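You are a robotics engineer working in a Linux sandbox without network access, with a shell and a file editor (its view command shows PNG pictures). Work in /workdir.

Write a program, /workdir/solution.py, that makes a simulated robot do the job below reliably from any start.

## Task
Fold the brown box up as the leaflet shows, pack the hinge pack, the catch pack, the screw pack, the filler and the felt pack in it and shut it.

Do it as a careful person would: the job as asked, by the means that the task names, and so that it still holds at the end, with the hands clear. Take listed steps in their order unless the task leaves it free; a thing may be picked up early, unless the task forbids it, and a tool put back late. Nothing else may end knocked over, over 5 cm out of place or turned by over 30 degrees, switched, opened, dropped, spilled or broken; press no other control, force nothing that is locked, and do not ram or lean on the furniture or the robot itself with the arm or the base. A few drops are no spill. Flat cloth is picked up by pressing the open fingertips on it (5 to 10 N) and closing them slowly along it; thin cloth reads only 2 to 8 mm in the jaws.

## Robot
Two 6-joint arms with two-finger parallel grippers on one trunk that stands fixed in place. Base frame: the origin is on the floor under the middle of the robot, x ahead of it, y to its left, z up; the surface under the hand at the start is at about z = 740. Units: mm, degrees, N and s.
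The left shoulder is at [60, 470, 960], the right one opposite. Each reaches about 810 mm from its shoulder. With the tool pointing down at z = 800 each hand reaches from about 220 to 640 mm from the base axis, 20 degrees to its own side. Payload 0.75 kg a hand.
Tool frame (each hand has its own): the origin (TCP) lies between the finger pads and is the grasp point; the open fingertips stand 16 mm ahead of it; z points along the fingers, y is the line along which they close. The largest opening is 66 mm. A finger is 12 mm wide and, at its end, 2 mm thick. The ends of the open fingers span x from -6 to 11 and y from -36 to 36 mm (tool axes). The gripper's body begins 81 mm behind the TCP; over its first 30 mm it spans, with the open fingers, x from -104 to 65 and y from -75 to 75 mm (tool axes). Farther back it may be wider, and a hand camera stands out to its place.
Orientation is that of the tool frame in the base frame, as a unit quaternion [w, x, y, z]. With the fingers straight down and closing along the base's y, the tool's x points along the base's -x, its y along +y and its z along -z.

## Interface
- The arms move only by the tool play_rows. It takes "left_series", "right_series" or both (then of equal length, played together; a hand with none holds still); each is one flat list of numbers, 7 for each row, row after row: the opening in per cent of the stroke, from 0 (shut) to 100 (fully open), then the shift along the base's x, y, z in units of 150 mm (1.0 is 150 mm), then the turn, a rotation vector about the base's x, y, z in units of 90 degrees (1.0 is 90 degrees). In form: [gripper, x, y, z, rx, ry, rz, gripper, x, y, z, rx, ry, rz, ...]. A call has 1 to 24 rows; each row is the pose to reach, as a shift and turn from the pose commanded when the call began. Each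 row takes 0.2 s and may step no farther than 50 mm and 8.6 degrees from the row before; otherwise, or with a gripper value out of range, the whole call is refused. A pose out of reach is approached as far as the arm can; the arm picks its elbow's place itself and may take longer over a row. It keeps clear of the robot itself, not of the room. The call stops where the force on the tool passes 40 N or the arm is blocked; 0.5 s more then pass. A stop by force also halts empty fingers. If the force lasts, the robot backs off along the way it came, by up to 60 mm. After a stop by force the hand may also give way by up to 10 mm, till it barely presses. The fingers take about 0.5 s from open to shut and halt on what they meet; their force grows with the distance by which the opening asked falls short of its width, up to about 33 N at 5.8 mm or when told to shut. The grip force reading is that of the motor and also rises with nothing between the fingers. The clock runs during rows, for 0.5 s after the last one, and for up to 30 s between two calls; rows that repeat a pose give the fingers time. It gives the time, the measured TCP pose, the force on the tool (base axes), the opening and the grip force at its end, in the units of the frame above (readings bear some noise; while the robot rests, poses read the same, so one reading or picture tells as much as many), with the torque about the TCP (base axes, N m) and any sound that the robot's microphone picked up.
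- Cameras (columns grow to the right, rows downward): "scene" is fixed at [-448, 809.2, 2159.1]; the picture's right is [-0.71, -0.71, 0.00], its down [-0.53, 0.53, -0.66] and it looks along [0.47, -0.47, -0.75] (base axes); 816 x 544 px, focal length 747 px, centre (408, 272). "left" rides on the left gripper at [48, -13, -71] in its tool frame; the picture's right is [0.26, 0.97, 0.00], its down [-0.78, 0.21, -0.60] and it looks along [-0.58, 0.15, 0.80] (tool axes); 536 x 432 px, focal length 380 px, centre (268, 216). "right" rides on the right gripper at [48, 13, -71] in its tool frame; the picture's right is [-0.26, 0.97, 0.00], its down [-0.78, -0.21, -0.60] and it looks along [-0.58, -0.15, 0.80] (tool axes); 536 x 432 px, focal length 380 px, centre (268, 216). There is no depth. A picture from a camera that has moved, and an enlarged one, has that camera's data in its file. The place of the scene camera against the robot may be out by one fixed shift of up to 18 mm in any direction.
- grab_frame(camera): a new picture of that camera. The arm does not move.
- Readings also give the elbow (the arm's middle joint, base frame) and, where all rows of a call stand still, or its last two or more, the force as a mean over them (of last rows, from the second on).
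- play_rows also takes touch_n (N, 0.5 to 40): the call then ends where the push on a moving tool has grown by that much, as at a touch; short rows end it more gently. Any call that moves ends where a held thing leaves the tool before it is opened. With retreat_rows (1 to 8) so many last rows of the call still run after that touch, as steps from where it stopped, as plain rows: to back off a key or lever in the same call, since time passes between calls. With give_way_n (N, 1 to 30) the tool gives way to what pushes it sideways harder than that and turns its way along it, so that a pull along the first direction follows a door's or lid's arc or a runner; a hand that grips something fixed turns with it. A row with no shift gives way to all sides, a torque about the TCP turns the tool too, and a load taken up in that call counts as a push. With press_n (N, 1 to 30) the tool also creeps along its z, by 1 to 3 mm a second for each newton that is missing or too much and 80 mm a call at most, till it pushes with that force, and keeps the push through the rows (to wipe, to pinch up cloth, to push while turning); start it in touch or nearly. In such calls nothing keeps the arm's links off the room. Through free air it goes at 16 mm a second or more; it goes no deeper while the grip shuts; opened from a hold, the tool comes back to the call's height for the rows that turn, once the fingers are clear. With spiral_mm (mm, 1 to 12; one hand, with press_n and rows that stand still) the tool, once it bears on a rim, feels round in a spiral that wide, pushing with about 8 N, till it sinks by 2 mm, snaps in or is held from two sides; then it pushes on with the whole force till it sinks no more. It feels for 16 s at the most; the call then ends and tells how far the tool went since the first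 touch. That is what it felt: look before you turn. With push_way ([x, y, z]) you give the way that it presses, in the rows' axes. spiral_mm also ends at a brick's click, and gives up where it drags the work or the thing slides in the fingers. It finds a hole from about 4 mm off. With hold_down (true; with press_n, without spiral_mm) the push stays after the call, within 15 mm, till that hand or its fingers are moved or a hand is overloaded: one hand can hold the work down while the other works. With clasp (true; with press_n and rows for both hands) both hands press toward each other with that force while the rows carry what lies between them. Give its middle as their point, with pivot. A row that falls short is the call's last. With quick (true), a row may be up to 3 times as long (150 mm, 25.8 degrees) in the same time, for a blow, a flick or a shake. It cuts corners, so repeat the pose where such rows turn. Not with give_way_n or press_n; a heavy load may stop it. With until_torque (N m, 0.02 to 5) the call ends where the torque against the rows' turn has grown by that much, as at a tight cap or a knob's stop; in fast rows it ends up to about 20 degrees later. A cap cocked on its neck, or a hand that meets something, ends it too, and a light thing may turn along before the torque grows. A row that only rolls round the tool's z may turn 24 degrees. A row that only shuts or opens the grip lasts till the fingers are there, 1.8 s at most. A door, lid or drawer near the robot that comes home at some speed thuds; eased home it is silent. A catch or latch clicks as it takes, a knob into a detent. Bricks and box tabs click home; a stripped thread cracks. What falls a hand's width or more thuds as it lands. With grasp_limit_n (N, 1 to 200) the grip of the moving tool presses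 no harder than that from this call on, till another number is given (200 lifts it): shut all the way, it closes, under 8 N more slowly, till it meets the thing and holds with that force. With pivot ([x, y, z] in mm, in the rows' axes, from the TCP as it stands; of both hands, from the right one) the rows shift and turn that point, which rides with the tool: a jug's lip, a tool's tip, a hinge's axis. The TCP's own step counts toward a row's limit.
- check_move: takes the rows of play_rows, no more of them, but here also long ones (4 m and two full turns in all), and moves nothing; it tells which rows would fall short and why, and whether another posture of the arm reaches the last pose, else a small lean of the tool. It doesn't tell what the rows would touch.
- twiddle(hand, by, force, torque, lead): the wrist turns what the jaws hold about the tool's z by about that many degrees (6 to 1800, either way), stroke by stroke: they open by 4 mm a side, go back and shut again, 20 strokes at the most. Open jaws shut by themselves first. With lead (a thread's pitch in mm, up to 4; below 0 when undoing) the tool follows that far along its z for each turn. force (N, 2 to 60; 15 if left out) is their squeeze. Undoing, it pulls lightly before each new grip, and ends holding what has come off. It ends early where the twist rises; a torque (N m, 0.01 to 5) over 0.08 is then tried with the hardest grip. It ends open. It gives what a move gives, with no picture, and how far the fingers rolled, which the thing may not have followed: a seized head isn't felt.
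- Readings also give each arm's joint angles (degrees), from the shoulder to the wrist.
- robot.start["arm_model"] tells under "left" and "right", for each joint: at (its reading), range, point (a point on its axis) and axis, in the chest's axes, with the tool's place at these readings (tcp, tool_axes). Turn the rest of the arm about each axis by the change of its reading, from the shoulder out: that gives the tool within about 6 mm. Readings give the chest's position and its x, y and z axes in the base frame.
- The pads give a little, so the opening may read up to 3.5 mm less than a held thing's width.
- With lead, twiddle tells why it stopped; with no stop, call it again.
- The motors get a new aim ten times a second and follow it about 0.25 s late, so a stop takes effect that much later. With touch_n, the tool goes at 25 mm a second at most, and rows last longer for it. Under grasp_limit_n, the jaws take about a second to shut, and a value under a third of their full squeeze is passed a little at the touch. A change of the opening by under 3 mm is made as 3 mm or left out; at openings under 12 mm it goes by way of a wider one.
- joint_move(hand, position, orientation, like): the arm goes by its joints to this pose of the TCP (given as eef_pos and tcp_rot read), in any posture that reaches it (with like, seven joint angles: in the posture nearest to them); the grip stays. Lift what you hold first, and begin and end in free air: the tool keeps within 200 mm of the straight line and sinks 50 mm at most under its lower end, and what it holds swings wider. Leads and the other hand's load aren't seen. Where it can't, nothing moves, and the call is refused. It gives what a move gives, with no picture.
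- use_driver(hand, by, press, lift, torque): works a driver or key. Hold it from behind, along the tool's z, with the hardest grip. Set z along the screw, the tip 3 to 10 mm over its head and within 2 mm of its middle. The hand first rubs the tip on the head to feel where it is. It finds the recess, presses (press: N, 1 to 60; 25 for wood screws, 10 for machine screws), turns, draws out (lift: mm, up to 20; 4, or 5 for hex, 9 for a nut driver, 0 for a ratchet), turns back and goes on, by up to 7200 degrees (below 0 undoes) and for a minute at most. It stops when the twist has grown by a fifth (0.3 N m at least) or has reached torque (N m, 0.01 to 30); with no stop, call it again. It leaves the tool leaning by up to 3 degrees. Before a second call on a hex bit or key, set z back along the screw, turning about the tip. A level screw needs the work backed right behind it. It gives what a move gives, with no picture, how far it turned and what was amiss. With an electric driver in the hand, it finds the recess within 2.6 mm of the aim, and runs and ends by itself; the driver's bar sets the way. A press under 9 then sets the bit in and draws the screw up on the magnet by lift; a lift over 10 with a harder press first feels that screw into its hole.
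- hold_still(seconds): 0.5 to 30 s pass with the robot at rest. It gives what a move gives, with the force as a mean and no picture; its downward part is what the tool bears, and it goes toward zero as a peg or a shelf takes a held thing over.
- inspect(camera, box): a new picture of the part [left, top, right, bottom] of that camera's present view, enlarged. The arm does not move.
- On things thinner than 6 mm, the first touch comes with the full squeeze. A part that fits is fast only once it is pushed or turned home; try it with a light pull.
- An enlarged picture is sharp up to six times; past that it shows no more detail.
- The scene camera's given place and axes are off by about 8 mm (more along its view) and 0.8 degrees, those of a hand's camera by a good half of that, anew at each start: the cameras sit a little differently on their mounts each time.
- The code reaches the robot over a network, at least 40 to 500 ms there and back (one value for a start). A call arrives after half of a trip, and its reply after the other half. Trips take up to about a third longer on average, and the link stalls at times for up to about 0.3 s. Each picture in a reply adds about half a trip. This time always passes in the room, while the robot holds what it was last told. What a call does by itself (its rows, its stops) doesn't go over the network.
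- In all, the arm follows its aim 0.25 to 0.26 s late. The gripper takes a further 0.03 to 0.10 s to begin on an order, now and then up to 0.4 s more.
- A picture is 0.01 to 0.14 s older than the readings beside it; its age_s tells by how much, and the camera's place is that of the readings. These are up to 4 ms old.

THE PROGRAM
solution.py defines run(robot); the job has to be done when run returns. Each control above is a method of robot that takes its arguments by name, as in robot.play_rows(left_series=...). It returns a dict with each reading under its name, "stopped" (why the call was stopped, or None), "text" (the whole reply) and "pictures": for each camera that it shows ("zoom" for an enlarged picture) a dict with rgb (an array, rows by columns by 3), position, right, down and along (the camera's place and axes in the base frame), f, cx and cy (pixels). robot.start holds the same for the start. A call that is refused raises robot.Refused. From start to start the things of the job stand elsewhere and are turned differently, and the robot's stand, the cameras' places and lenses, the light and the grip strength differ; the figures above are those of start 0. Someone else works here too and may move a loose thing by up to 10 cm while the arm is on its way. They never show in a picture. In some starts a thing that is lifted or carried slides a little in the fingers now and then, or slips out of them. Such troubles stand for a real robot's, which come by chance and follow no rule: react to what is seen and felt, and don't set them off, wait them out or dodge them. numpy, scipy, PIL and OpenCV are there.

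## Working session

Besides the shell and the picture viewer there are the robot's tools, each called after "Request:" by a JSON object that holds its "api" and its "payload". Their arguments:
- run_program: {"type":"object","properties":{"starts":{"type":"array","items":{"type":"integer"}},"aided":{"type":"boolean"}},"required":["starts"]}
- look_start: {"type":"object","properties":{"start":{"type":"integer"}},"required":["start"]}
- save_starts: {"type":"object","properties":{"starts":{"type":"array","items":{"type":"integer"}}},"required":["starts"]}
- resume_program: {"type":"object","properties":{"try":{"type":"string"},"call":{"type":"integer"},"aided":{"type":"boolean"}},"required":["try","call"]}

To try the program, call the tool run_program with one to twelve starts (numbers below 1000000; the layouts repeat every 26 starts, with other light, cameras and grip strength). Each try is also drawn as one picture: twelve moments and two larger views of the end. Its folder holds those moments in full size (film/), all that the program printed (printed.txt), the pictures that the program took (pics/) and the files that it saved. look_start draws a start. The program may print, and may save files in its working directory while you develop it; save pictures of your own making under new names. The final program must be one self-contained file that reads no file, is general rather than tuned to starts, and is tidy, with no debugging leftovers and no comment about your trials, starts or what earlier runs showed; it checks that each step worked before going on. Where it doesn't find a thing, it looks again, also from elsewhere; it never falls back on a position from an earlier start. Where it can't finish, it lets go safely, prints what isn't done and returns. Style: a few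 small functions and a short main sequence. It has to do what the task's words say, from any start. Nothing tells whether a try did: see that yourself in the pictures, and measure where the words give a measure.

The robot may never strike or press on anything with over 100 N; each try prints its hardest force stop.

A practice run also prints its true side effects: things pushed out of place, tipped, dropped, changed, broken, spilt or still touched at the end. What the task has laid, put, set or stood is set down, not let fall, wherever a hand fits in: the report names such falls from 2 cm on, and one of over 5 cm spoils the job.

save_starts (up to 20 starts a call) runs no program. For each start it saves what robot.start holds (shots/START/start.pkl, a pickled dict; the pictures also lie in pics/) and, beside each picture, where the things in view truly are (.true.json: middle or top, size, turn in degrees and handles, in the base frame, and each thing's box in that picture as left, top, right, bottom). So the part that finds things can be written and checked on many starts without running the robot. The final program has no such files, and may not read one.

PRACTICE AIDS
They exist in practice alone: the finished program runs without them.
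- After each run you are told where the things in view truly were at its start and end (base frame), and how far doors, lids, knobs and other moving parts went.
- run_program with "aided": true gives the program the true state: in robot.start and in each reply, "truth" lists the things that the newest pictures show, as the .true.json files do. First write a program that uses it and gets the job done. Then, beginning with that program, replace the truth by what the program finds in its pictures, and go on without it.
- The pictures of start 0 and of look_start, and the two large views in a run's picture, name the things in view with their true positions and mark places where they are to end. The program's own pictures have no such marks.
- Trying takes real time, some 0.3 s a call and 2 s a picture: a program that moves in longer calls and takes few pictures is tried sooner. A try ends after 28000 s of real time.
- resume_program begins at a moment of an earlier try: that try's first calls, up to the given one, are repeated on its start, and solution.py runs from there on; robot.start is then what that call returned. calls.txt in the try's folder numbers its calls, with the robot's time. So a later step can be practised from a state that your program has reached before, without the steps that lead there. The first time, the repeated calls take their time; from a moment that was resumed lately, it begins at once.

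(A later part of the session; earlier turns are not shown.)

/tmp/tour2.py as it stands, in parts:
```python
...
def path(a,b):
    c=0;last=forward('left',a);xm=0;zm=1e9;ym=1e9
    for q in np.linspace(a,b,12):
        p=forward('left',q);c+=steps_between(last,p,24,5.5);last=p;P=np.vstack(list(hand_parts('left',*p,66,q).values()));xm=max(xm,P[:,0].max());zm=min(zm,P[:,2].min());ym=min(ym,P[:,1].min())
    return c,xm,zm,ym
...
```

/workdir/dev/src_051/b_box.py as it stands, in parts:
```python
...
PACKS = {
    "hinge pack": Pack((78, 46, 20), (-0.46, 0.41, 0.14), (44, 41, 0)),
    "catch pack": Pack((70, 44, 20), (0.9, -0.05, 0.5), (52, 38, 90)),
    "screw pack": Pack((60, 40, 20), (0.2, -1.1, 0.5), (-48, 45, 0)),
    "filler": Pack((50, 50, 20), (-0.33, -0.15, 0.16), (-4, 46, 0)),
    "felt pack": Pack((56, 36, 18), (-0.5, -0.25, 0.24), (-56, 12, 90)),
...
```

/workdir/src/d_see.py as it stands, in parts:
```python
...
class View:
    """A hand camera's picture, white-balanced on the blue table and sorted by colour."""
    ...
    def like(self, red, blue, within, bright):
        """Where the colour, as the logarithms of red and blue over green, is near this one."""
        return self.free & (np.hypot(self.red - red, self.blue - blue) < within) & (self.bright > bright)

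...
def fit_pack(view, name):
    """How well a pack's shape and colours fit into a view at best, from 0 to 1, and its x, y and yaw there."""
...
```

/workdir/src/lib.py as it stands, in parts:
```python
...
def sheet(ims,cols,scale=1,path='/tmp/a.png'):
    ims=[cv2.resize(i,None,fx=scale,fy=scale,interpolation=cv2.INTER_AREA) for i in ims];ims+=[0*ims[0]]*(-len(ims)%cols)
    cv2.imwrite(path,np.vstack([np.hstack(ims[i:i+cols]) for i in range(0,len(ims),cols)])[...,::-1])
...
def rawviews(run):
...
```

```bash
cd /workdir/src; cat lib.py lg.sh mk.sh fk.sh fake.py rd.py tr.py t7.py
```

```text
"""loads the sources for offline work"""
import pickle,json,time,sys
for f in 'a_geo b_box dev c_cell d_see e_moves f_tray g_lid h_packs i_main'.split(): exec(compile(open(f'/workdir/src/{f}.py').read(),f,'exec'))
np.set_printoptions(suppress=True,precision=2,linewidth=200)
def pics(run):
    out=[]
    with open(f'/workdir/runs/{run}/rec.pkl','rb') as f:
        start=last=pickle.load(f)
        while True:
            try: n,k,r=pickle.load(f)
            except EOFError: break
            if isinstance(r,str): continue
            if n=='grab_frame' and k['camera'] in SIDE: out.append((k['camera'],last,r['pictures'][k['camera']],{t['name']:t for t in r.get('truth') or []}))
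            elif 'left_eef_pos' in r: last=r
    class Robot: pass
    R=Robot();R.start=start
    return Cell(R),out
def views(cell,P): return [View(cell.arms[h],r,p) for h,r,p,t in P]
def sheet(ims,cols,scale=1,path='/tmp/a.png'):
    ims=[cv2.resize(i,None,fx=scale,fy=scale,interpolation=cv2.INTER_AREA) for i in ims];ims+=[0*ims[0]]*(-len(ims)%cols)
    cv2.imwrite(path,np.vstack([np.hstack(ims[i:i+cols]) for i in range(0,len(ims),cols)])[...,::-1])
def cal48(n):
    cell,P=pics(f'048_start{n}');cell.centre,cell.yaw,A=pickle.load(open('/workdir/dev/cal48.pkl','rb'))[n]
    for h,a in cell.arms.items(): a.offset,a.shift,a.lens=A[h]
    T={t['name']:t for t in cell.robot.start['truth']}
    for p in P: T.update(p[3])
    b=T['brown box'];G=rz(cell.yaw-b['yaw']+180)
    return cell,P,{k:((G@(np.array(T[k]['centre'])-b['centre'])+cell.centre)[:2],T[k]['yaw']+rotvec(G)[2]) for k in PACKS}
def rep(f,*pairs):
    f='/workdir/src/'+f;s=open(f).read()
    for a,b in pairs:
        assert a in s,(f,a); s=s.replace(a,b)
    open(f,'w').write(s)
def looks(run):
    """replays a run offline up to its end and gives, for each fit_box call, (call, cell before, views, truth, result)"""
    import os,copy
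    sys.path.insert(0,'/workdir/src');from rd import load
    start,C=load(run);g={};exec(compile(open(f'/workdir/runs/{run}/solution.py').read(),'s','exec'),g)
    class R:
        Refused=type('Refused',(Exception,),{})
        def __init__(s): s.start=start;s.i=0;s.truth=start.get('truth');s.raw=[]
        def __getattr__(s,n):
            def call(**k):
                if s.i>=len(C): raise SystemExit
                s.i+=1;r=C[s.i-1][2]
                if isinstance(r,str): raise s.Refused(r)
                s.truth=r.get('truth') or s.truth;return r
            return call
    robot=R();g['Rec']=lambda *a:robot;g['REC']=robot;g['log']=g['print']=lambda *a:None;out=[];V=g['View'].__init__;F=g['fit_box'];raw=[]
    def init(s,arm,reading,picture):
        V(s,arm,reading,picture);s.raw=(arm.hand,reading,picture);raw.append((robot.i,*s.raw,(arm.offset,arm.shift,arm.lens),{t['name']:t for t in robot.truth or []}))
    def fit(cell,views,*a):
        before=(cell.centre,cell.yaw,dict(cell.angles));u=F(cell,views,*a)
        out.append(dict(call=robot.i,args=a,before=before,after=(cell.centre,cell.yaw,dict(cell.angles)),u=u,raw=[v.raw for v in views],cal={h:(a.offset,a.shift,a.lens) for h,a in cell.arms.items()},truth={t['name']:t for t in robot.truth or []},mirror=isinstance(cell.robot,g['Mirror'])));return u
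    g['View'].__init__=init;g['fit_box']=fit
    try: g['run'](robot)
    except SystemExit: pass
    return out,raw
def cached(run):
    import os;f=f'/tmp/looks_{run}.pkl'
    if not os.path.exists(f): pickle.dump(looks(run),open(f,'wb'))
    return pickle.load(open(f,'rb'))
def revive(L):
    class Robot: pass
    R=Robot();R.start=L['raw'][0][1];cell=Cell(R);cell.centre,cell.yaw,cell.angles=L['before'];cell.angles=dict(cell.angles)
    for h,a in cell.arms.items(): a.offset,a.shift,a.lens=L['cal'][h]
    return cell,[View(cell.arms[h],r,p) for h,r,p in L['raw']]
def overlay(cell,v,rgb,masks=False):
    im=rgb.copy()
    if masks: im=(im*.5).astype(np.uint8);im[v.card]=(200,140,60);im[v.table]=(40,80,200)
    for c in box_solids(cell.angles):
        s=(c@rz(cell.yaw).T+cell.centre-v.eye)@v.axes;px=v.middle+v.f*s[:,:2]/np.maximum(s[:,2:],10)
        cv2.polylines(im,[np.int32(16*px[1::2])],True,(0,255,0),1,cv2.LINE_AA,4)
    return im
from rd import load
# views straight from the record, with the calibration of the log
def rawviews(run):
    import re
    start,C=load(run);cal=[l for l in open(f'/workdir/runs/{run}/log.txt') if l.startswith('cal')][-2:]
    mirror=len([l for l in open(f'/workdir/runs/{run}/log.txt') if l.startswith('cal')])>2
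    M=Mirror.__new__(Mirror);out=[];last=start;T={}
    class Robot: pass
    R=Robot();R.start=start;cell=Cell(R)
    for a,l in zip(cell.arms.values(),cal):
        v=np.array(re.findall(r'-?\d+\.?\d*',l),float);a.offset,a.shift,a.lens=v[:6],v[6:9],v[9:]
    for i,(n,k,r) in enumerate(C):
        if isinstance(r,str): continue
        T={**T,**{t['name']:t for t in r.get('truth') or []}}
        if mirror: r=M.reflect(r);k=M.reflect(k)
        if n=='grab_frame': out.append((i+1,k['camera'],last,r['pictures'][k['camera']],T))
        elif 'left_eef_pos' in r: last=r
    return cell,out
#!/bin/bash
# lg.sh run a b : log lines of calls a..b, without the ears and sides once they are done
awk -v a=$2 -v b=$3 '$1+0>0{n=$1+0} n>=a && n<=b' /workdir/runs/$1/log.txt | grep -v "stops so far[^,]*, the hardest at [0-9]* N.\]" | sed -E "s/ear[+-][+-]=(8[0-9]|9[0-3]) *//g; s/side[+-]=(8[6-9]|9[0-2]) *//g; s/\.0,/,/g; s/\.0\]/]/g; s/ +/ /g; s/\[ /[/g; s/ t0 / /" | cut -c1-${4:-160}
#!/bin/bash
cd /workdir/src; for f in "$@"; do cat $f.py; echo; echo; done > ../solution.py
#!/bin/bash
# fk.sh "starts" functions... : dry runs on two cores, short output
cd /workdir/src; S=$1; shift
echo $S | tr ' ' '\n' | xargs -P2 -I{} sh -c "python3 fake.py {} $* 2>&1 | grep -v settle | cut -c1-160 | awk 'NR<=4 || /fake ok|Stopped|While|Error/' | paste -sd' ' | sed 's/^/{}: /; s/make_room:[0-9]*\///g'"
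"""Kinematic stand-in for the robot: catches reach errors, near collisions and typos before a real try."""
import sys,pickle,json,inspect,numpy as np
sys.path.insert(0,'/workdir/dev')
from geom import hand_parts,poly_dist,cKDTree,Rot,nearest,margin,inverse,SIDE
class Fake:
    class Refused(Exception): pass
    def __init__(s,n,g):
        s.start=pickle.load(open(f'/workdir/shots/{n}/start.pkl','rb'));s.start['truth']=json.load(open(f'/workdir/shots/{n}/pics/000_scene.true.json'))['things'];s.G=g;g['FAKE']=s
        s.P={h:(np.array(s.start[h+'_eef_pos']),Rot.from_quat(np.roll(s.start[h+'_tcp_rot'],-1)).as_matrix()) for h in SIDE};s.t=0;s.g={h:100 for h in SIDE};s.q={h:inverse(h,*s.P[h]) for h in SIDE};s.n=0
    def reply(s):
        r=dict(s.start,text='clock',clock=s.t,pictures={},stopped=None);s.n+=1
        for h,(p,R) in s.P.items():
            sag,play=s.G['sag_and_play'](h,s.q[h]);q=s.q[h]+sag;p,R=s.G['forward'](h,q)
            r[h+'_eef_pos']=list(p);r[h+'_tcp_rot']=list(np.roll(Rot.from_matrix(R).as_quat(),1));r[h+'_joint angles']=list(np.insert(q,2,0));r[h+'_opening']=s.g[h]*.66
        return r
    def play_rows(s,left_series=None,right_series=None,**k):
        for h,x in(('left',left_series),('right',right_series)):
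            if not x: continue
            x=np.reshape(x,(-1,7));p0,R0=s.P[h];assert len(x)<=24
            for r in x:
                p,R=p0+150*r[1:4],Rot.from_rotvec(r[4:]*np.pi/2).as_matrix()@R0;pp,RR=s.P[h]
                assert np.linalg.norm(p-pp)<=50 and np.degrees(Rot.from_matrix(R@RR.T).magnitude())<=8.6,'row too long';assert 0<=r[0]<=100
                q=nearest(h,p,R,s.q[h])
                if q is None or np.abs(q-s.q[h]).max()>25: print('JOINTS',s.n,h,s.q[h],q)
                s.P[h]=(p,R);s.g[h]=r[0];s.q[h]=s.q[h] if q is None else q
        s.t+=.2*len(left_series or right_series)/7+.7;return s.reply()
    def joint_move(s,hand,position,orientation,like=None):
        s.P[hand]=(np.array(position),Rot.from_quat(np.roll(orientation,-1)).as_matrix());s.q[hand]=nearest(hand,*s.P[hand],np.delete(like,2));s.t+=3;return s.reply()
    def hold_still(s,seconds): s.t+=seconds;return s.reply()
    def grab_frame(s,camera): return dict(s.reply(),pictures={camera:s.start['pictures'].get(camera)})
    def inspect(s,camera,box): return s.grab_frame(camera)
    def check(s,c,rows):
        if len(sys.argv)>2 and not any(f.function in sys.argv[2:] for f in inspect.stack()): return
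        low={};G=s.G;tag='/'.join(f'{f.function}:{f.lineno}' for f in inspect.stack()[2:6][::-1] if f.function not in('move','against','<module>','run','attempt','fold','<listcomp>'))
        def note(k,v): low[k]=min(low.get(k,1e9),v)
        n=max(map(len,rows.values()));q={h:c.arms[h].q for h in SIDE};B=G['rz'](c.yaw);fr={k:G['panel_frame'](k,c.angles) for k in G['PANELS']}
        for i in list(range(0,n-1,2))+[n-1]:
            parts={}
            for h in SIDE:
                p,R,g,f=rows[h][min(i,len(rows[h])-1)] if h in rows else c.arms[h].aim
                qq=nearest(h,p-c.arms[h].shift,R,q[h])
                if qq is None: print('UNREACHABLE',tag,h,p,inverse(h,p,R));continue
                q[h]=qq;parts[h]=hand_parts(h,p,R,g,qq)
                if h not in rows: continue
                note(h[0]+' joints',margin(qq));note(h[0]+' sing',abs(qq[4]));note(h[0]+' reach',(605-np.linalg.norm(p-200*R[:,2]-G['shoulder'](h)))/2)
                for k,P in parts[h].items():
                    note(f'{h[0]} {k} platform',np.hypot(np.maximum(P[:,0]-170,0),np.maximum(P[:,2]-833,0)).min()-10)
                    if k in('f+','f-'): continue
                    note(f'{h[0]} {k} table',P[:,2].min()-740)
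                    for nme,(Rp,t) in fr.items(): note(f'{h[0]} {k} {nme}',poly_dist(((P-c.centre)@B-t)@Rp,G['PANELS'][nme].outline).min())
            if len(parts)==2:
                T=cKDTree(np.vstack(list(parts['left'].values())));note('hands',T.query(np.vstack(list(parts['right'].values())))[0].min()-15)
        bad={k:round(v) for k,v in low.items() if v<8}
        if bad: print(s.n,tag,bad)
if __name__=='__main__':
    g={};exec(compile(open('/workdir/solution.py').read(),'solution.py','exec'),g);f=Fake(int(sys.argv[1]),g)
    T={t['name']:t for t in f.start['truth']};mir=[1]
    def fit_arms(cell,V):
        m=-1 if isinstance(cell.robot,g['Mirror']) else 1;mir[0]=m;b=T['brown box'];cell.centre=np.array([b['centre'][0],m*b['centre'][1],740]);cell.yaw=g['wrap'](b['yaw']-180 if m>0 else -b['yaw']);f.cell=cell;return True
    def spot(view):
        return {name:f.cell.packs.get(name,np.array([T[name]['centre'][0],mir[0]*T[name]['centre'][1],mir[0]*T[name]['yaw']])) for name in g['PACKS']}
    g.update(fit_arms=fit_arms,spot_packs=spot,fit_box=lambda c,V,k:0,picture=lambda c,h:c.wait(.5))
    import os;os.makedirs('/tmp/fk',exist_ok=True);os.chdir('/tmp/fk');g['run'](f);print('fake ok',f.t,f.n)
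import pickle,sys,numpy as np
np.set_printoptions(suppress=True,precision=1,linewidth=200)
def load(run):
    out=[]
    with open(f'/workdir/runs/{run}/rec.pkl','rb') as f:
        start=pickle.load(f)
        while True:
            try: out.append(pickle.load(f))
            except EOFError: break
    return start,out
if __name__=='__main__':
    start,C=load(sys.argv[1]);h=sys.argv[4]
    for i in range(int(sys.argv[2]),int(sys.argv[3])):
        n,k,r=C[i]
        if 'clock' not in r: print(i+1,n);continue
        s=np.reshape(k.get(h+'_series',[0]*7),(-1,7))
        print(i+1,n,len(s),s[-1,1:4]*150,r['clock'],r[h+'_eef_pos'],r[h+'_ft_force'],r[h+'_torque'],r[h+'_joint angles'])
"""truth angles and tips after each call: tr.py run a b hand"""
import sys;from rd import *
from scipy.spatial.transform import Rotation as Ro
start,C=load(sys.argv[1]);h=sys.argv[4]
for i in range(int(sys.argv[2]),min(len(C),int(sys.argv[3]))):
    n,k,r=C[i]
    if 'clock' not in r: print(i+1,n);continue
    T=r.get('truth') or [];R=Ro.from_quat(np.roll(r[h+'_tcp_rot'],-1)).as_matrix()
    print(i+1,n[:4],len(k.get(h+'_series',[]))//7,(r[h+'_eef_pos']+R@[4,0,16]-[0,0,740]).round(),np.round(r[h+'_ft_force']),r[h+'_opening'],' '.join(f"{''.join(w[0] for w in t['name'][10:].split())}={t['now']:.0f}" for t in T if abs(t.get('now',0))>.5))
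RESUME = ('051_start9', 408)
def attempt0(cell, what, action, *a, **k):
    if what.startswith('roll'):
        try: action(cell)
        except Trouble as t: log('TROUBLE', t); let_go(cell)
        look(cell, k['expect']); raise Trouble('end')
    attempt1(cell, what, action, *a, **k)
attempt1, attempt = attempt, attempt0
```

```bash
cd /workdir/src; grep -n -E "STEP|TROUBLE|LOOK|STOPPED" ../runs/053_start8/log.txt | sed -E 's/ +/ /g' | cut -c1-260 | tail -22
```

```text
121:188 LOOK 313 0.05 [409.2 -5.5] -0.5 | true [416.0, -8.0] 179.0 t0 
122:188 STEP fold the far side
144:227 LOOK 388 0.07 [409.8 -10.2] -2.4 side+=30 | true [415.0, -13.0] 177.0 t0 
145:227 STEP fold the far side
171:268 LOOK 476 0.07 [411. -11.5] -2.5 side+=92 ear++=-40 ear+-=-38 | true [417.0, -14.0] 177.0 t0 ear+-=-39
172:268 STEP fold the near side
193:305 LOOK 550 0.05 [416. -8.8] -2.4 side+=92 ear++=-40 ear+-=-38 side-=82 ear-+=-10 | true [422.0, -12.0] 177.0 t0 ear-+=-14 ear--=-14
194:305 STEP move the box
223:327 LOOK 580 0.06 [412.5 -7.5] -1.4 side+=92 ear++=-40 ear+-=-38 side-=82 ear-+=-10 | true [419.0, -10.0] 178.0 t0 ear--=-14 ear-+=-14
224:327 STEP fold an ear
227:345 LOOK 617 0.06 [410.2 -9.8] -1.3 side+=90 ear++=-38 ear+-=88 side-=82 ear-+=-10 | true [415.0, -13.0] 179.0 t0 ear--=-14 ear-+=-14
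228:345 STEP fold an ear
231:360 LOOK 652 0.06 [410.2 -9.5] -1.3 side+=90 ear++=-38 ear+-=88 side-=86 ear--=88 | true [415.0, -12.0] 179.0 t0 ear-+=-14 ear--=85
232:360 STEP fold an ear
235:376 LOOK 688 0.04 [409.8 -10. ] -1.6 side+=90 ear++=-38 ear+-=88 side-=86 ear--=88 | true [415.0, -13.0] 178.0 t0 ear--=85 ear+-=89
236:376 STEP fold an ear
239:392 LOOK 725 0.05 [408.8 -10.5] -1.6 side+=90 ear++=-38 ear+-=88 side-=88 ear--=88 | true [414.0, -13.0] 178.0 t0 ear+-=89 ear--=85
240:392 STEP fold an ear
243:410 LOOK 763 0.06 [407.5 -9.5] -1.4 side+=90 ear++=-38 ear+-=88 side-=88 ear--=88 | true [413.0, -12.0] 178.0 t0 ear+-=89 ear--=85
244:410 STEP fold an ear
247:427 LOOK 800 0.05 [405.5 -8. ] -1.6 side+=90 ear++=-38 ear+-=88 side-=88 ear-+=6 ear--=88 | true [411.0, -11.0] 178.0 t0 ear+-=89 ear--=85
248:STOPPED could not fold an ear
```

```bash
cd /workdir/src; cat ../runs/053_start11/log.txt | sed -E 's/ +/ /g' | cut -c1-200 | head -50
```

```text
cal [ 0.2 0.2 -0.3 -2.6 2.2 -0. ] [0.1 0.2 0.3] [ 0.4 5.9 3.2 0. -0.2 -0.1]
cal [ 0.2 -0.5 -0.1 1.4 -1.1 -1.6] [-0.1 -0.2 -3.4] [ 4. -1.4 -4.6 0.1 -0.4 0. ]
69 pack hinge pack [419.2 408.4 130. ] [421.0, 401.0, 750.0] -51.0 0
69 pack screw pack [322.4 289. 45. ] [326.0, 285.0, 750.0] -136.0 0
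69 pack catch pack [ 382.6 -450.5 92.5] [377.0, -456.0, 750.0] -89.0 0
69 pack filler [ 728. -295.1 17.5] [724.0, -305.0, 750.0] -132.0 0
69 pack felt pack [ 317.6 -393.2 83.8] [313.0, -398.0, 749.0] -97.0 0
69 STEP move the felt pack aside
72 pack felt pack [ 317.1 -393.5 83.1] [313.0, -398.0, 749.0] -97.0 0
75 carry felt pack r tip [-242.9 -326.7 6.9] err [-2. 1. -0.1] F [-1. -1. 2.] op 35.5 13.8 
76 carry felt pack r tip [-241.3 -326.2 39.3] err [-0.4 1.5 -1.7] F [-1. 0. -3.] op 34.7 16.2 
77 carry felt pack r tip [-119.2 -455.7 41.2] err [-3.3 1.6 0.2] F [-3. 1. 0.] op 34.7 16.0 
78 carry felt pack r tip [-117.6 -457. 31.3] err [-1.7 0.3 -1.7] F [ 1. -0. 2.] op 34.7 16.0 
79 carry felt pack r tip [-118.6 -457. 8.2] err [-2.8 0.3 2.7] F [-4. 1. 10.] op 34.7 16.4 
81 STEP move the screw pack aside
84 pack screw pack [322.4 289.9 45. ] [326.0, 285.0, 750.0] -136.0 0
89 carry screw pack l tip [-33.1 324.2 5.8] err [-0.8 1. -1.2] F [2. 0. 4.] op 39.4 11.0 
90 carry screw pack l tip [-31.7 322.7 42.2] err [ 0.6 -0.5 1.2] F [-1. 1. -3.] op 39.2 16.1 
91 carry screw pack l tip [173.1 351.2 45.1] err [-0.5 -2.1 4.1] F [-4. 2. -1.] op 39.2 15.5 
92 carry screw pack l tip [174.8 353.3 34.2] err [1.2 0.1 1.2] F [ 1. -1. 0.] op 39.2 15.6 
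93 carry screw pack l tip [173. 354.7 6.1] err [-0.6 1.4 0.6] F [ 1. -1. 2.] op 39.2 16.3 
95 STEP move the catch pack aside
98 pack catch pack [ 382.4 -450.8 91.9] [377.0, -456.0, 750.0] -89.0 0
104 carry catch pack r tip [-195.9 -402.4 6.5] err [-0.3 -0.6 -0.5] F [1. 0. 2.] op 43.4 15.4 
105 carry catch pack r tip [-192. -402.4 43.4] err [ 3.6 -0.6 2.4] F [-0. -1. -3.] op 43.4 16.0 
106 carry catch pack r tip [-206. -427.2 42.7] err [0.5 1.9 1.7] F [ 3. -0. -1.] op 43.4 15.0 
107 carry catch pack r tip [-206.9 -429.9 33.8] err [-0.4 -0.9 0.8] F [1. 0. 1.] op 43.4 15.6 
108 carry catch pack r tip [-207.1 -429.3 6.6] err [-0.5 -0.2 1.1] F [-1. 0. 4.] op 43.4 15.8 
110 STEP move the filler aside
118 pack filler [ 728.3 -295.3 77.5] [724.0, -305.0, 750.0] -132.0 0
126 pack filler [ 727.7 -295.1 112.5] [724.0, -305.0, 750.0] -132.0 0
134 pack filler [ 728.5 -295.4 58.8] [724.0, -305.0, 750.0] -132.0 0
142 pack filler [ 728.2 -294.8 0. ] [724.0, -305.0, 750.0] -132.0 0
150 pack filler [ 727.9 -295.2 80. ] [724.0, -305.0, 750.0] -132.0 0
150 TROUBLE move the filler aside the filler does not lie still
153 STEP move the filler aside
161 pack filler [ 728.5 -294.7 73.8] [724.0, -305.0, 750.0] -132.0 0
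169 pack filler [ 728.3 -295.2 70. ] [724.0, -305.0, 750.0] -132.0 0
177 pack filler [ 727.8 -295.1 85.6] [724.0, -305.0, 750.0] -132.0 0
185 pack filler [ 727.9 -295.5 152.5] [724.0, -305.0, 750.0] -132.0 0
193 pack filler [ 728.3 -295.2 74.4] [724.0, -305.0, 750.0] -132.0 0
193 TROUBLE move the filler aside the filler does not lie still
196 STEP move the filler aside
204 pack filler [ 728.4 -295.3 89.4] [724.0, -305.0, 750.0] -132.0 0
212 pack filler [ 727.9 -295. 10. ] [724.0, -305.0, 750.0] -132.0 0
220 pack filler [ 727.8 -295. 76.2] [724.0, -305.0, 750.0] -132.0 0
228 pack filler [ 727.8 -295.5 67.5] [724.0, -305.0, 750.0] -132.0 0
236 pack filler [ 728.5 -295. 140.6] [724.0, -305.0, 750.0] -132.0 0
236 TROUBLE move the filler aside the filler does not lie still
239 STEP move the filler aside
```

```bash
cd /workdir/src; sed -n 222,248p ../runs/053_start8/log.txt | sed -E 's/ +/ /g' | cut -c1-220; cat > /tmp/v.py <<'E'
import sys; sys.path.insert(0,'/workdir/src')
exec(open('/workdir/src/lib.py').read())
cell,V=rawviews('053_start8')
ims=[p['rgb'] for i,h,r,p,T in V if 355<=i<=380]
print([ (i,h) for i,h,r,p,T in V if 355<=i<=380])
cell,V=rawviews('053_start11')
ims+=[p['rgb'] for i,h,r,p,T in V if 110<=i<=120][:2]
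print([ (i,h) for i,h,r,p,T in V if 110<=i<=120])
sheet(ims,2,1)
E
python3 /tmp/v.py
```

```text
321 bear r tip [ -0.7 -226. 5.5] err [-0.7 -1.3 -0.3] F [-6. -7. 12.] op 0.0 15.1 [419.0, -10.0] 178.0 t0 side-=88 ear-+=-14
327 LOOK 580 0.06 [412.5 -7.5] -1.4 side+=92 ear++=-40 ear+-=-38 side-=82 ear-+=-10 | true [419.0, -10.0] 178.0 t0 ear--=-14 ear-+=-14
327 STEP fold an ear
333 pinched l tip [102.4 21.3 32.5] err [-2.1 1.3 -2.9] F [ 1. -1. 2.] op 2.0 20.4 [414.0, -12.0] 179.0 t0 side+=84 ear+-=-39 ear++=-39
336 held r tip [ 76.7 -66.4 40. ] err [0.7 0.7 0.2] F [-2. -3. 0.] op 0.0 15.4 [414.0, -12.0] 179.0 t0 ear+-=150 side+=84 ear++=-39 side-=88
345 LOOK 617 0.06 [410.2 -9.8] -1.3 side+=90 ear++=-38 ear+-=88 side-=82 ear-+=-10 | true [415.0, -13.0] 179.0 t0 ear--=-14 ear-+=-14
345 STEP fold an ear
348 pinched l tip [-104.7 19.1 35.7] err [-0.2 -0.9 0.3] F [-1. 1. 9.] op 2.0 20.0 [414.0, -13.0] 179.0 t0 side-=85 ear--=-14 ear-+=-14
351 held r tip [-75.4 -70. 40.4] err [ 0.6 -2.9 0.6] F [3. 0. 0.] op 0.0 15.9 [414.0, -13.0] 179.0 t0 ear--=144 side-=85 ear-+=-14 ear+-=89 side+=89
360 LOOK 652 0.06 [410.2 -9.5] -1.3 side+=90 ear++=-38 ear+-=88 side-=86 ear--=88 | true [415.0, -12.0] 179.0 t0 ear-+=-14 ear--=85
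360 STEP fold an ear
364 pinched r tip [-105.9 -21.2 34. ] err [-1.4 -1.2 -1.3] F [ 0. 4. 11.] op 2.0 19.8 [413.0, -13.0] 179.0 t1 side-=86 ear-+=-14 ear--=85 ear+-=89 side+=89
367 held l tip [-75. 68.9 41.2] err [1. 1.8 1.3] F [ 3. -1. -2.] op 0.0 14.4 [412.0, -13.0] 179.0 t1 ear-+=140 side-=86 ear--=85 side+=89 ear+-=89
376 LOOK 688 0.04 [409.8 -10. ] -1.6 side+=90 ear++=-38 ear+-=88 side-=86 ear--=88 | true [415.0, -13.0] 178.0 t0 ear--=85 ear+-=89
376 STEP fold an ear
380 pinched r tip [-104.3 -19.5 35.7] err [0.2 0.5 0.3] F [-1. -5. 8.] op 2.0 20.2 [413.0, -13.0] 178.0 t0 side-=85 ear--=85 ear-+=83 ear+-=89 side+=89
383 held l tip [-76.8 68.2 41.6] err [-0.8 1.1 1.7] F [ 2. -1. -2.] op 0.0 14.8 [414.0, -11.0] 178.0 t0 ear-+=148 side-=85 ear--=85 ear+-=89 side+=89
392 LOOK 725 0.05 [408.8 -10.5] -1.6 side+=90 ear++=-38 ear+-=88 side-=88 ear--=88 | true [414.0, -13.0] 178.0 t0 ear+-=89 ear--=85
392 STEP fold an ear
398 pinched r tip [-103.6 -20. 34.8] err [ 0.8 -0. -0.6] F [-2. -4. 9.] op 2.0 20.1 [413.0, -12.0] 178.0 t0 side-=85 ear--=85 ear-+=88 ear+-=89 side+=89
401 held l tip [-75.3 67.4 42.5] err [0.7 0.3 2.6] F [ 1. -1. -2.] op 0.0 15.9 [413.0, -11.0] 178.0 t0 ear-+=147 side-=85 ear--=85 ear+-=89 side+=89
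410 LOOK 763 0.06 [407.5 -9.5] -1.4 side+=90 ear++=-38 ear+-=88 side-=88 ear--=88 | true [413.0, -12.0] 178.0 t0 ear+-=89 ear--=85
410 STEP fold an ear
415 pinched r tip [-104.8 -21.2 36.5] err [-0.4 -1.2 1.2] F [2. 3. 2.] op 2.0 20.1 [411.0, -12.0] 179.0 t0 side-=85 ear--=85 ear-+=88 ear+-=89 side+=89
418 held l tip [-76.1 67.2 43.1] err [-0.1 0.1 3.2] F [ 2. -2. -2.] op 0.0 15.5 [410.0, -13.0] 179.0 t0 ear-+=142 side-=85 ear--=85 side+=89 ear+-=89
427 LOOK 800 0.05 [405.5 -8. ] -1.6 side+=90 ear++=-38 ear+-=88 side-=88 ear-+=6 ear--=88 | true [411.0, -11.0] 178.0 t0 ear+-=89 ear--=85
STOPPED could not fold an ear
[(358, 'left'), (360, 'right'), (374, 'left'), (376, 'right')]
[(113, 'right'), (116, 'left'), (118, 'right')]
```

View /tmp/a.png

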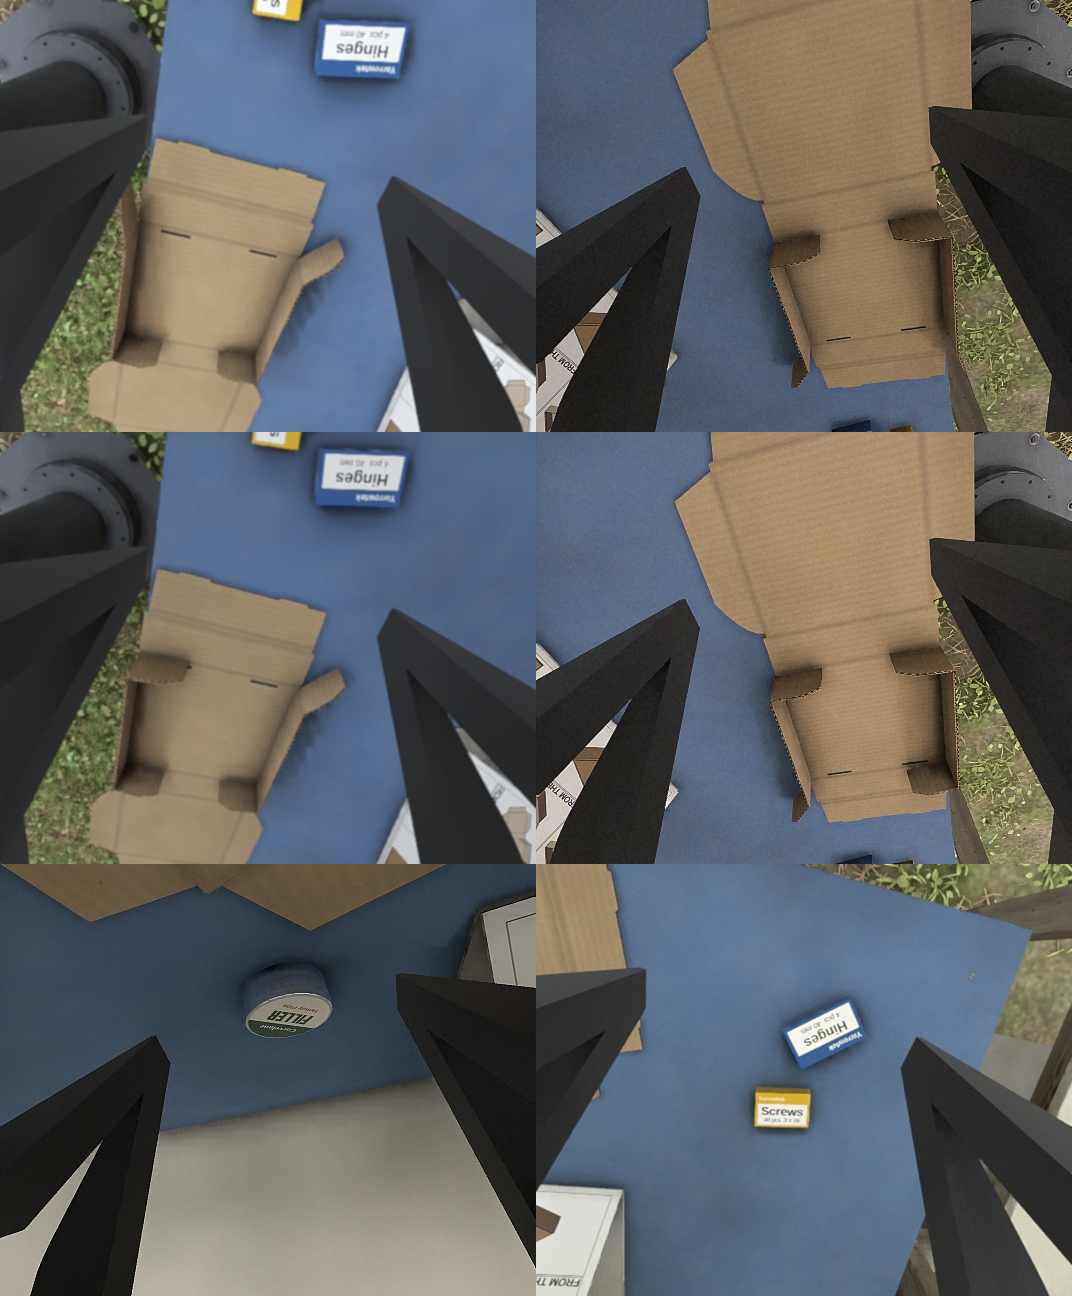

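```bash
cd /workdir/src; cat > /tmp/v.py <<'E'
import sys; sys.path.insert(0,'/workdir/src')
exec(open('/workdir/src/lib.py').read())
cell,V=rawviews('053_start8')
ims=[]
for i,h,r,p,T in V:
    if 374<=i<=376:
        v=View(cell.arms[h],r,p); im=(p['rgb']*.5).astype(np.uint8); im[v.card]=(200,140,60); im[v.table]=(40,80,200); ims.append(im)
cell,V=rawviews('053_start11')
for i,h,r,p,T in V:
    if i==113:
        v=View(cell.arms[h],r,p); im=(p['rgb']*.5).astype(np.uint8)
        own, white = v.like(*PACKS['filler'].colour, 35), v.like(0, -0.05, 0.17, 60)
        im[v.table]=(40,80,200); im[own]=(0,255,0); im[white]=(150,150,150); im[white&(v.bright>120)]=255; ims+= [im,p['rgb']]
        print(fit_pack(v,'filler'), v.red[165,265],v.blue[165,265],v.bright[165,265], v.red[140,305],v.blue[140,305],v.bright[140,305], p['rgb'][165,265], p['rgb'][140,305],p['rgb'][140,205])
sheet(ims,2,1)
E
python3 /tmp/v.py
```

```text
(0, (0, 0, 0)) -0.14681317 -0.14456074 95.80244 0.025884181 -0.08797328 229.5707 [49 57 48] [137 133 119] [50 63 77]
```

View /tmp/a.png

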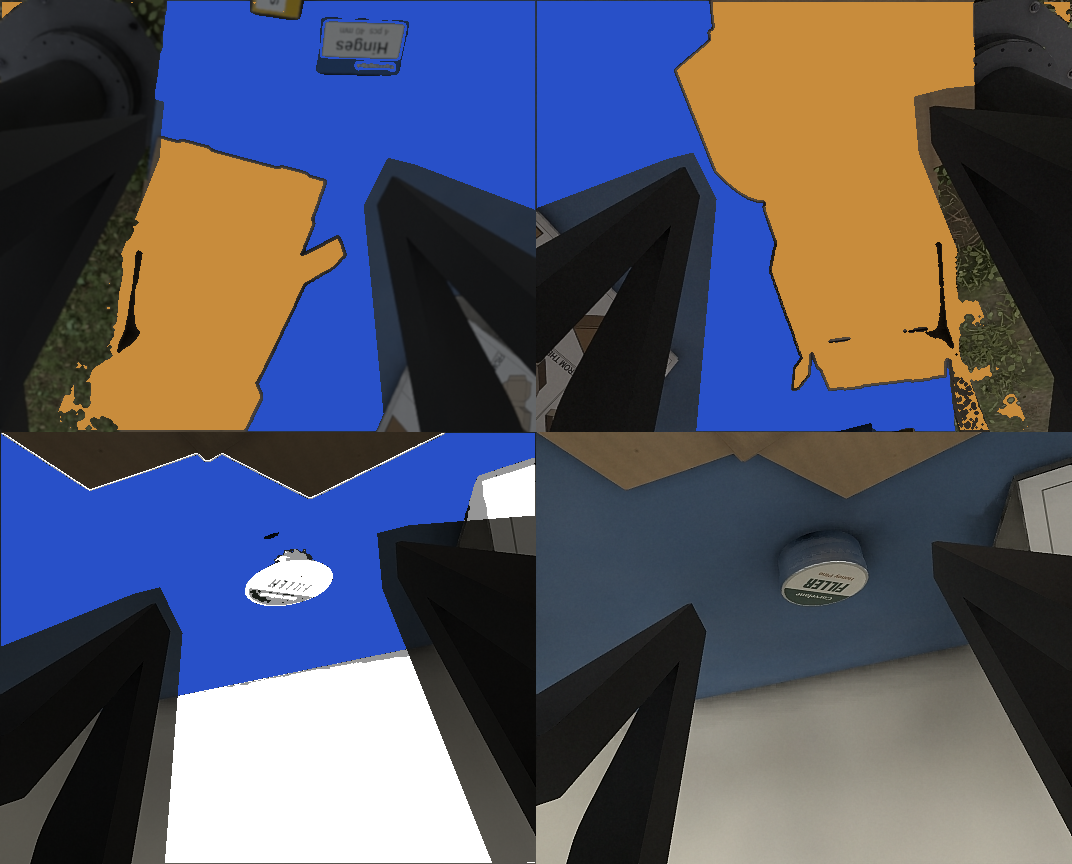

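```bash
cd /workdir/src; for n in 5 10 6; do echo == $n; a=$(grep -n "upright" ../runs/053_start$n/log.txt | head -1 | cut -d: -f1); sed -n "$((a-4)),$((a+16))p" ../runs/053_start$n/log.txt | sed -E "s/ear[+-][+-]=(8[0-9]|9[0-3]) *//g; s/side[+-]=(8[6-9]|9[0-2]) *//g; s/\.0,/,/g; s/\.0\]/]/g; s/ +/ /g; s/\[ /[/g" | cut -c1-250; done
```

```text
== 5
372 roll 150 l tip [-0.9 90.3 17.6] err [-0.9 -4. 2.7] F [4. -5. 3.] op 45.2 1.1 [417, -6] 180.0 t0 inner=45 front=90 top=98 
374 low l tip [-1.6 95.2 12.8] err [-1.6 -2.2 3. ] F [-3. 2. 4.] op 45.2 0.2 [417, -6] 180.0 t0 front=90 inner=54 top=98 
375 low l tip [-3.6 96.1 6.9] err [-3.6 -1.4 -2.9] F [-3. 2. 1.] op 45.5 1.1 [417, -6] 180.0 t0 front=90 inner=56 top=98 
377 closed l tip [-0.3 100.1 7.8] err [-0.3 2.6 -2. ] F [-3. 4. 5.] op 8.6 22.9 [419, -6] 179.0 t0 front=90 inner=110 top=70 
378 upright l tip [-0.3 100. 7.9] err [-0.3 2. -2.1] F [3. -2. -4.] op 8.2 22.8 [419, -6] 179.0 t0 front=90 inner=110 top=70 
ODD 768.9 ['heard: click, click']
387 pressed 24 r tip [-75.7 99.9 59.5] err [-1.7 2.9 1.5] F [-1. -2. 20.] op 0.0 17.7 [421, -8] 180.0 t3 front=90 inner=100 top=80 
388 pressed 28 r tip [-75.8 99.8 59.5] err [-1.8 2.8 1.5] F [-0. 0. 23.] op 0.0 17.8 [421, -8] 180.0 t3 front=90 inner=100 top=80 
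ODD 771.1 ["right hand out of reach, approached as far as the arm can: row 1 (row 1: the arm would meet the robot's body; short by 3.0 mm and 0.0 degrees)"]
389 TROUBLE roll the front wall a hand could not get where it was sent
ODD 779.5 ['heard: thud']
398 LOOK 784 0.71 [451.2 -346.2] -31.6 front=40 top=82 inner=32 | true [442, -363] 150.0 t18 inner=61 top=56 front=51 back=2 
403 LOOK 791 0.18 [445.5 -352.5] -35.2 front=50 top=90 inner=32 | true [442, -363] 150.0 t18 inner=61 top=56 front=51 back=2
403 STEP roll the front wall
408 LOOK 799 0.68 [447.5 -352.5] -32.2 front=40 top=26 inner=90 | true [442, -362] 150.0 t18 inner=61 top=56 front=51 back=2 
413 LOOK 804 0.18 [445.5 -352.5] -35.4 front=50 top=58 inner=70 | true [442, -362] 150.0 t18 inner=61 top=56 front=51 back=2
413 STEP move the box
413 TROUBLE move the box the left hand cannot reach [435. 82. 989.]
422 LOOK 817 0.7 [453.5 -345.5] -31.4 front=50 top=58 inner=70 | true [443, -362] 150.0 t18 inner=61 top=56 front=51 back=2 
427 LOOK 822 0.19 [447.5 -352.5] -34.7 front=50 top=58 inner=70 | true [443, -362] 150.0 t18 inner=61 top=56 front=51 back=2 
427 STEP move the box
== 10
390 roll 150 l tip [0.8 92.1 20.3] err [0.8 -2.2 5.4] F [2. -4. 3.] op 46.1 1.1 [407, -5] -179.0 t0 front=90 inner=48 top=98 
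392 low l tip [-0.2 94.5 15.1] err [-0.2 -3. 5.3] F [-3. 2. 5.] op 43.5 1.2 [407, -5] -179.0 t0 front=90 inner=56 top=98 
393 low l tip [-1.2 96. 11.4] err [-1.2 -1.5 1.6] F [-2. 1. 4.] op 43.5 1.3 [407, -5] -179.0 t0 front=90 inner=60 top=98 
395 closed l tip [0.1 98.2 12.5] err [0.1 0.7 2.8] F [-7. 8. 5.] op 8.6 32.5 [407, -5] -179.0 t0 front=90 inner=111 top=69 
396 upright l tip [-0. 98.3 12.2] err [-0. 0.3 2.2] F [3. -5. -2.] op 8.0 32.4 [407, -5] -179.0 t0 front=90 inner=111 top=69 
405 pressed 24 r tip [-74.7 99.2 59.1] err [-0.7 2.2 1.1] F [-1. -2. 18.] op 0.0 23.2 [411, -2] -179.0 t1 front=90 inner=106 top=74 
406 pressed 28 r tip [-74.7 98.8 58.4] err [-0.7 1.8 0.4] F [-0. -4. 21.] op 0.0 22.5 [411, -2] -179.0 t1 front=90 inner=101 top=79 
ODD 746.5 ['heard: click, click']
407 pressed 32 r tip [-74.6 98.8 58.4] err [-0.6 1.8 0.4] F [-2. -3. 23.] op 0.0 22.8 [411, -2] -179.0 t1 front=90 inner=100 top=80 
ODD 747.4 ["right hand out of reach, approached as far as the arm can: row 1 (row 1: the arm would meet the robot's body; short by 7.0 mm and 1.0 degrees)"]
408 TROUBLE roll the front wall a hand could not get where it was sent
417 LOOK 759 0.01 [398.2 -12.2] 1.9 front=94 top=52 inner=32 | true [398, -8] -177.0 t0 top=91 front=90
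417 STEP roll the front wall
422 LOOK 764 0.01 [397.8 -12.5] 1.9 front=92 top=90 inner=90 | true [398, -8] -177.0 t0 top=91 front=90
422 STEP move the box
427 pinched l tip [-1.1 96.8 25. ] err [-1.1 -1.2 -0. ] F [2. -2. 8.] op 8.3 32.2 [398, -11] -177.0 t0 inner=90 front=90 top=91 
428 dragged l tip [0.2 99.6 25.1] err [0.2 1.6 0.1] F [3. -4. 0.] op 8.3 33.1 [401, 15] -179.0 t0 inner=90 front=90 top=91 
436 LOOK 788 0.01 [401.2 11.2] 0.1 front=92 top=90 inner=90 | true [401, 15] -179.0 t0 top=90 front=90 inner=90 
436 STEP raise the lid
439 pinched l tip [-3.7 97.9 25.1] err [-3.7 -0.1 0.1] F [-5. 4. 4.] op 8.3 33.1 [402, 14] -180.0 t0 inner=91 front=90 top=90 
441 tilted l tip [2.1 103.2 29.2] err [2.1 1.2 3.7] F [2. -2. -3.] op 8.3 32.2 [409, 17] -179.0 t8 inner=91 front=90 top=90 lid=-2
== 6
402 roll 150 l tip [-3.8 90.3 11.9] err [-3.8 -4. -3. ] F [2. -4. 4.] op 45.3 1.4 [412, -4] 180.0 t0 inner=49 front=90 top=98 
404 low l tip [-3.7 92.1 8. ] err [-3.7 -5.4 -1.7] F [-4. 2. 2.] op 45.3 0.5 [412, -4] 180.0 t0 inner=52 front=90 top=98 
406 closed l tip [-3.9 94.9 7.8] err [-3.9 -2.6 -1.9] F [-5. 6. 6.] op 19.8 17.9 [412, -4] 180.0 t0 inner=89 front=89 top=79 
407 twist 2 l tip [-2.7 99.6 8.2] err [-2.7 1.2 -2. ] F [0. 1. -2.] op 8.4 20.9 [412, -4] 179.0 t0 front=90 inner=109 top=71 
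408 upright l tip [-2.3 99.7 8. ] err [-2.3 1.7 -2. ] F [-7. 10. 4.] op 8.4 21.0 [413, -4] 179.0 t0 front=90 inner=108 top=72 
ODD 712.3 ['heard: click, click']
417 pressed 24 r tip [-73.5 96.3 56.6] err [0.5 -0.7 -1.4] F [-0. 1. 24.] op 0.0 18.8 [413, -9] 179.0 t0 front=90 inner=100 top=80 
418 pressed 28 r tip [-73.5 96.3 56.6] err [0.5 -0.7 -1.4] F [-0. 0. 24.] op 0.0 18.4 [413, -9] 179.0 t0 front=90 inner=100 top=81 
419 squeezed l tip [-1.5 95. 7.9] err [-1.5 -3. -2.1] F [-2. 3. 4.] op 8.4 23.9 [413, -9] 179.0 t0 front=90 inner=100 top=81 
420 squeezed l tip [-1.7 94.7 7.9] err [-1.7 -3.3 -2.1] F [1. -2. 0.] op 20.4 0.0 [413, -9] 179.0 t0 front=90 inner=91 top=88 
421 squeezed l tip [-1.7 94.6 7.9] err [-1.7 -3.4 -2.1] F [2. -1. 2.] op 8.4 23.9 [413, -9] 179.0 t0 front=90 inner=91 top=90 
431 LOOK 734 0.06 [412.5 -11. ] -0.2 front=90 top=90 inner=90 | true [413, -10] 180.0 t0 top=87 front=90
431 STEP move the box
437 pinched l tip [-1.6 96.9 26. ] err [-1.6 -1.1 1. ] F [0. -0. 12.] op 8.7 24.0 [414, -14] 180.0 t0 top=87 inner=93 front=90 
438 dragged l tip [-2.4 97.1 26. ] err [-2.4 -0.9 1. ] F [4. -4. -1.] op 8.4 23.9 [401, 8] -180.0 t0 top=87 inner=93 front=90 
446 LOOK 757 0.06 [400. 7.] 0.1 front=90 top=90 inner=90 | true [401, 8] -180.0 t0 top=86 front=90 inner=93 
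446 STEP raise the lid
452 pinched l tip [-1.3 100.1 25. ] err [-1.3 2.1 0. ] F [-5. 4. 4.] op 8.4 23.4 [402, 8] -180.0 t0 inner=94 front=90 top=87 
454 tilted l tip [0.4 103.1 28.4] err [0.4 1.1 2.9] F [2. -2. -2.] op 8.7 23.7 [403, 8] -180.0 t8 inner=94 front=90 top=87 lid=-2
456 flap r tip [1.1 -357.8 64.3] err [1.1 1.3 2.5] F [3. -0. -0.] op 2.1 24.1 [403, 8] -180.0 t7 flap=18 inner=94 front=90 top=87 lid=1 
462 bear l tip [0.8 -29.2 6.6] err [0.8 0.2 -0.4] F [-1. 1. 19.] op 0.0 19.0 [403, 4] 180.0 t0 flap=12 back=8 inner=93 front=90 top=86
```

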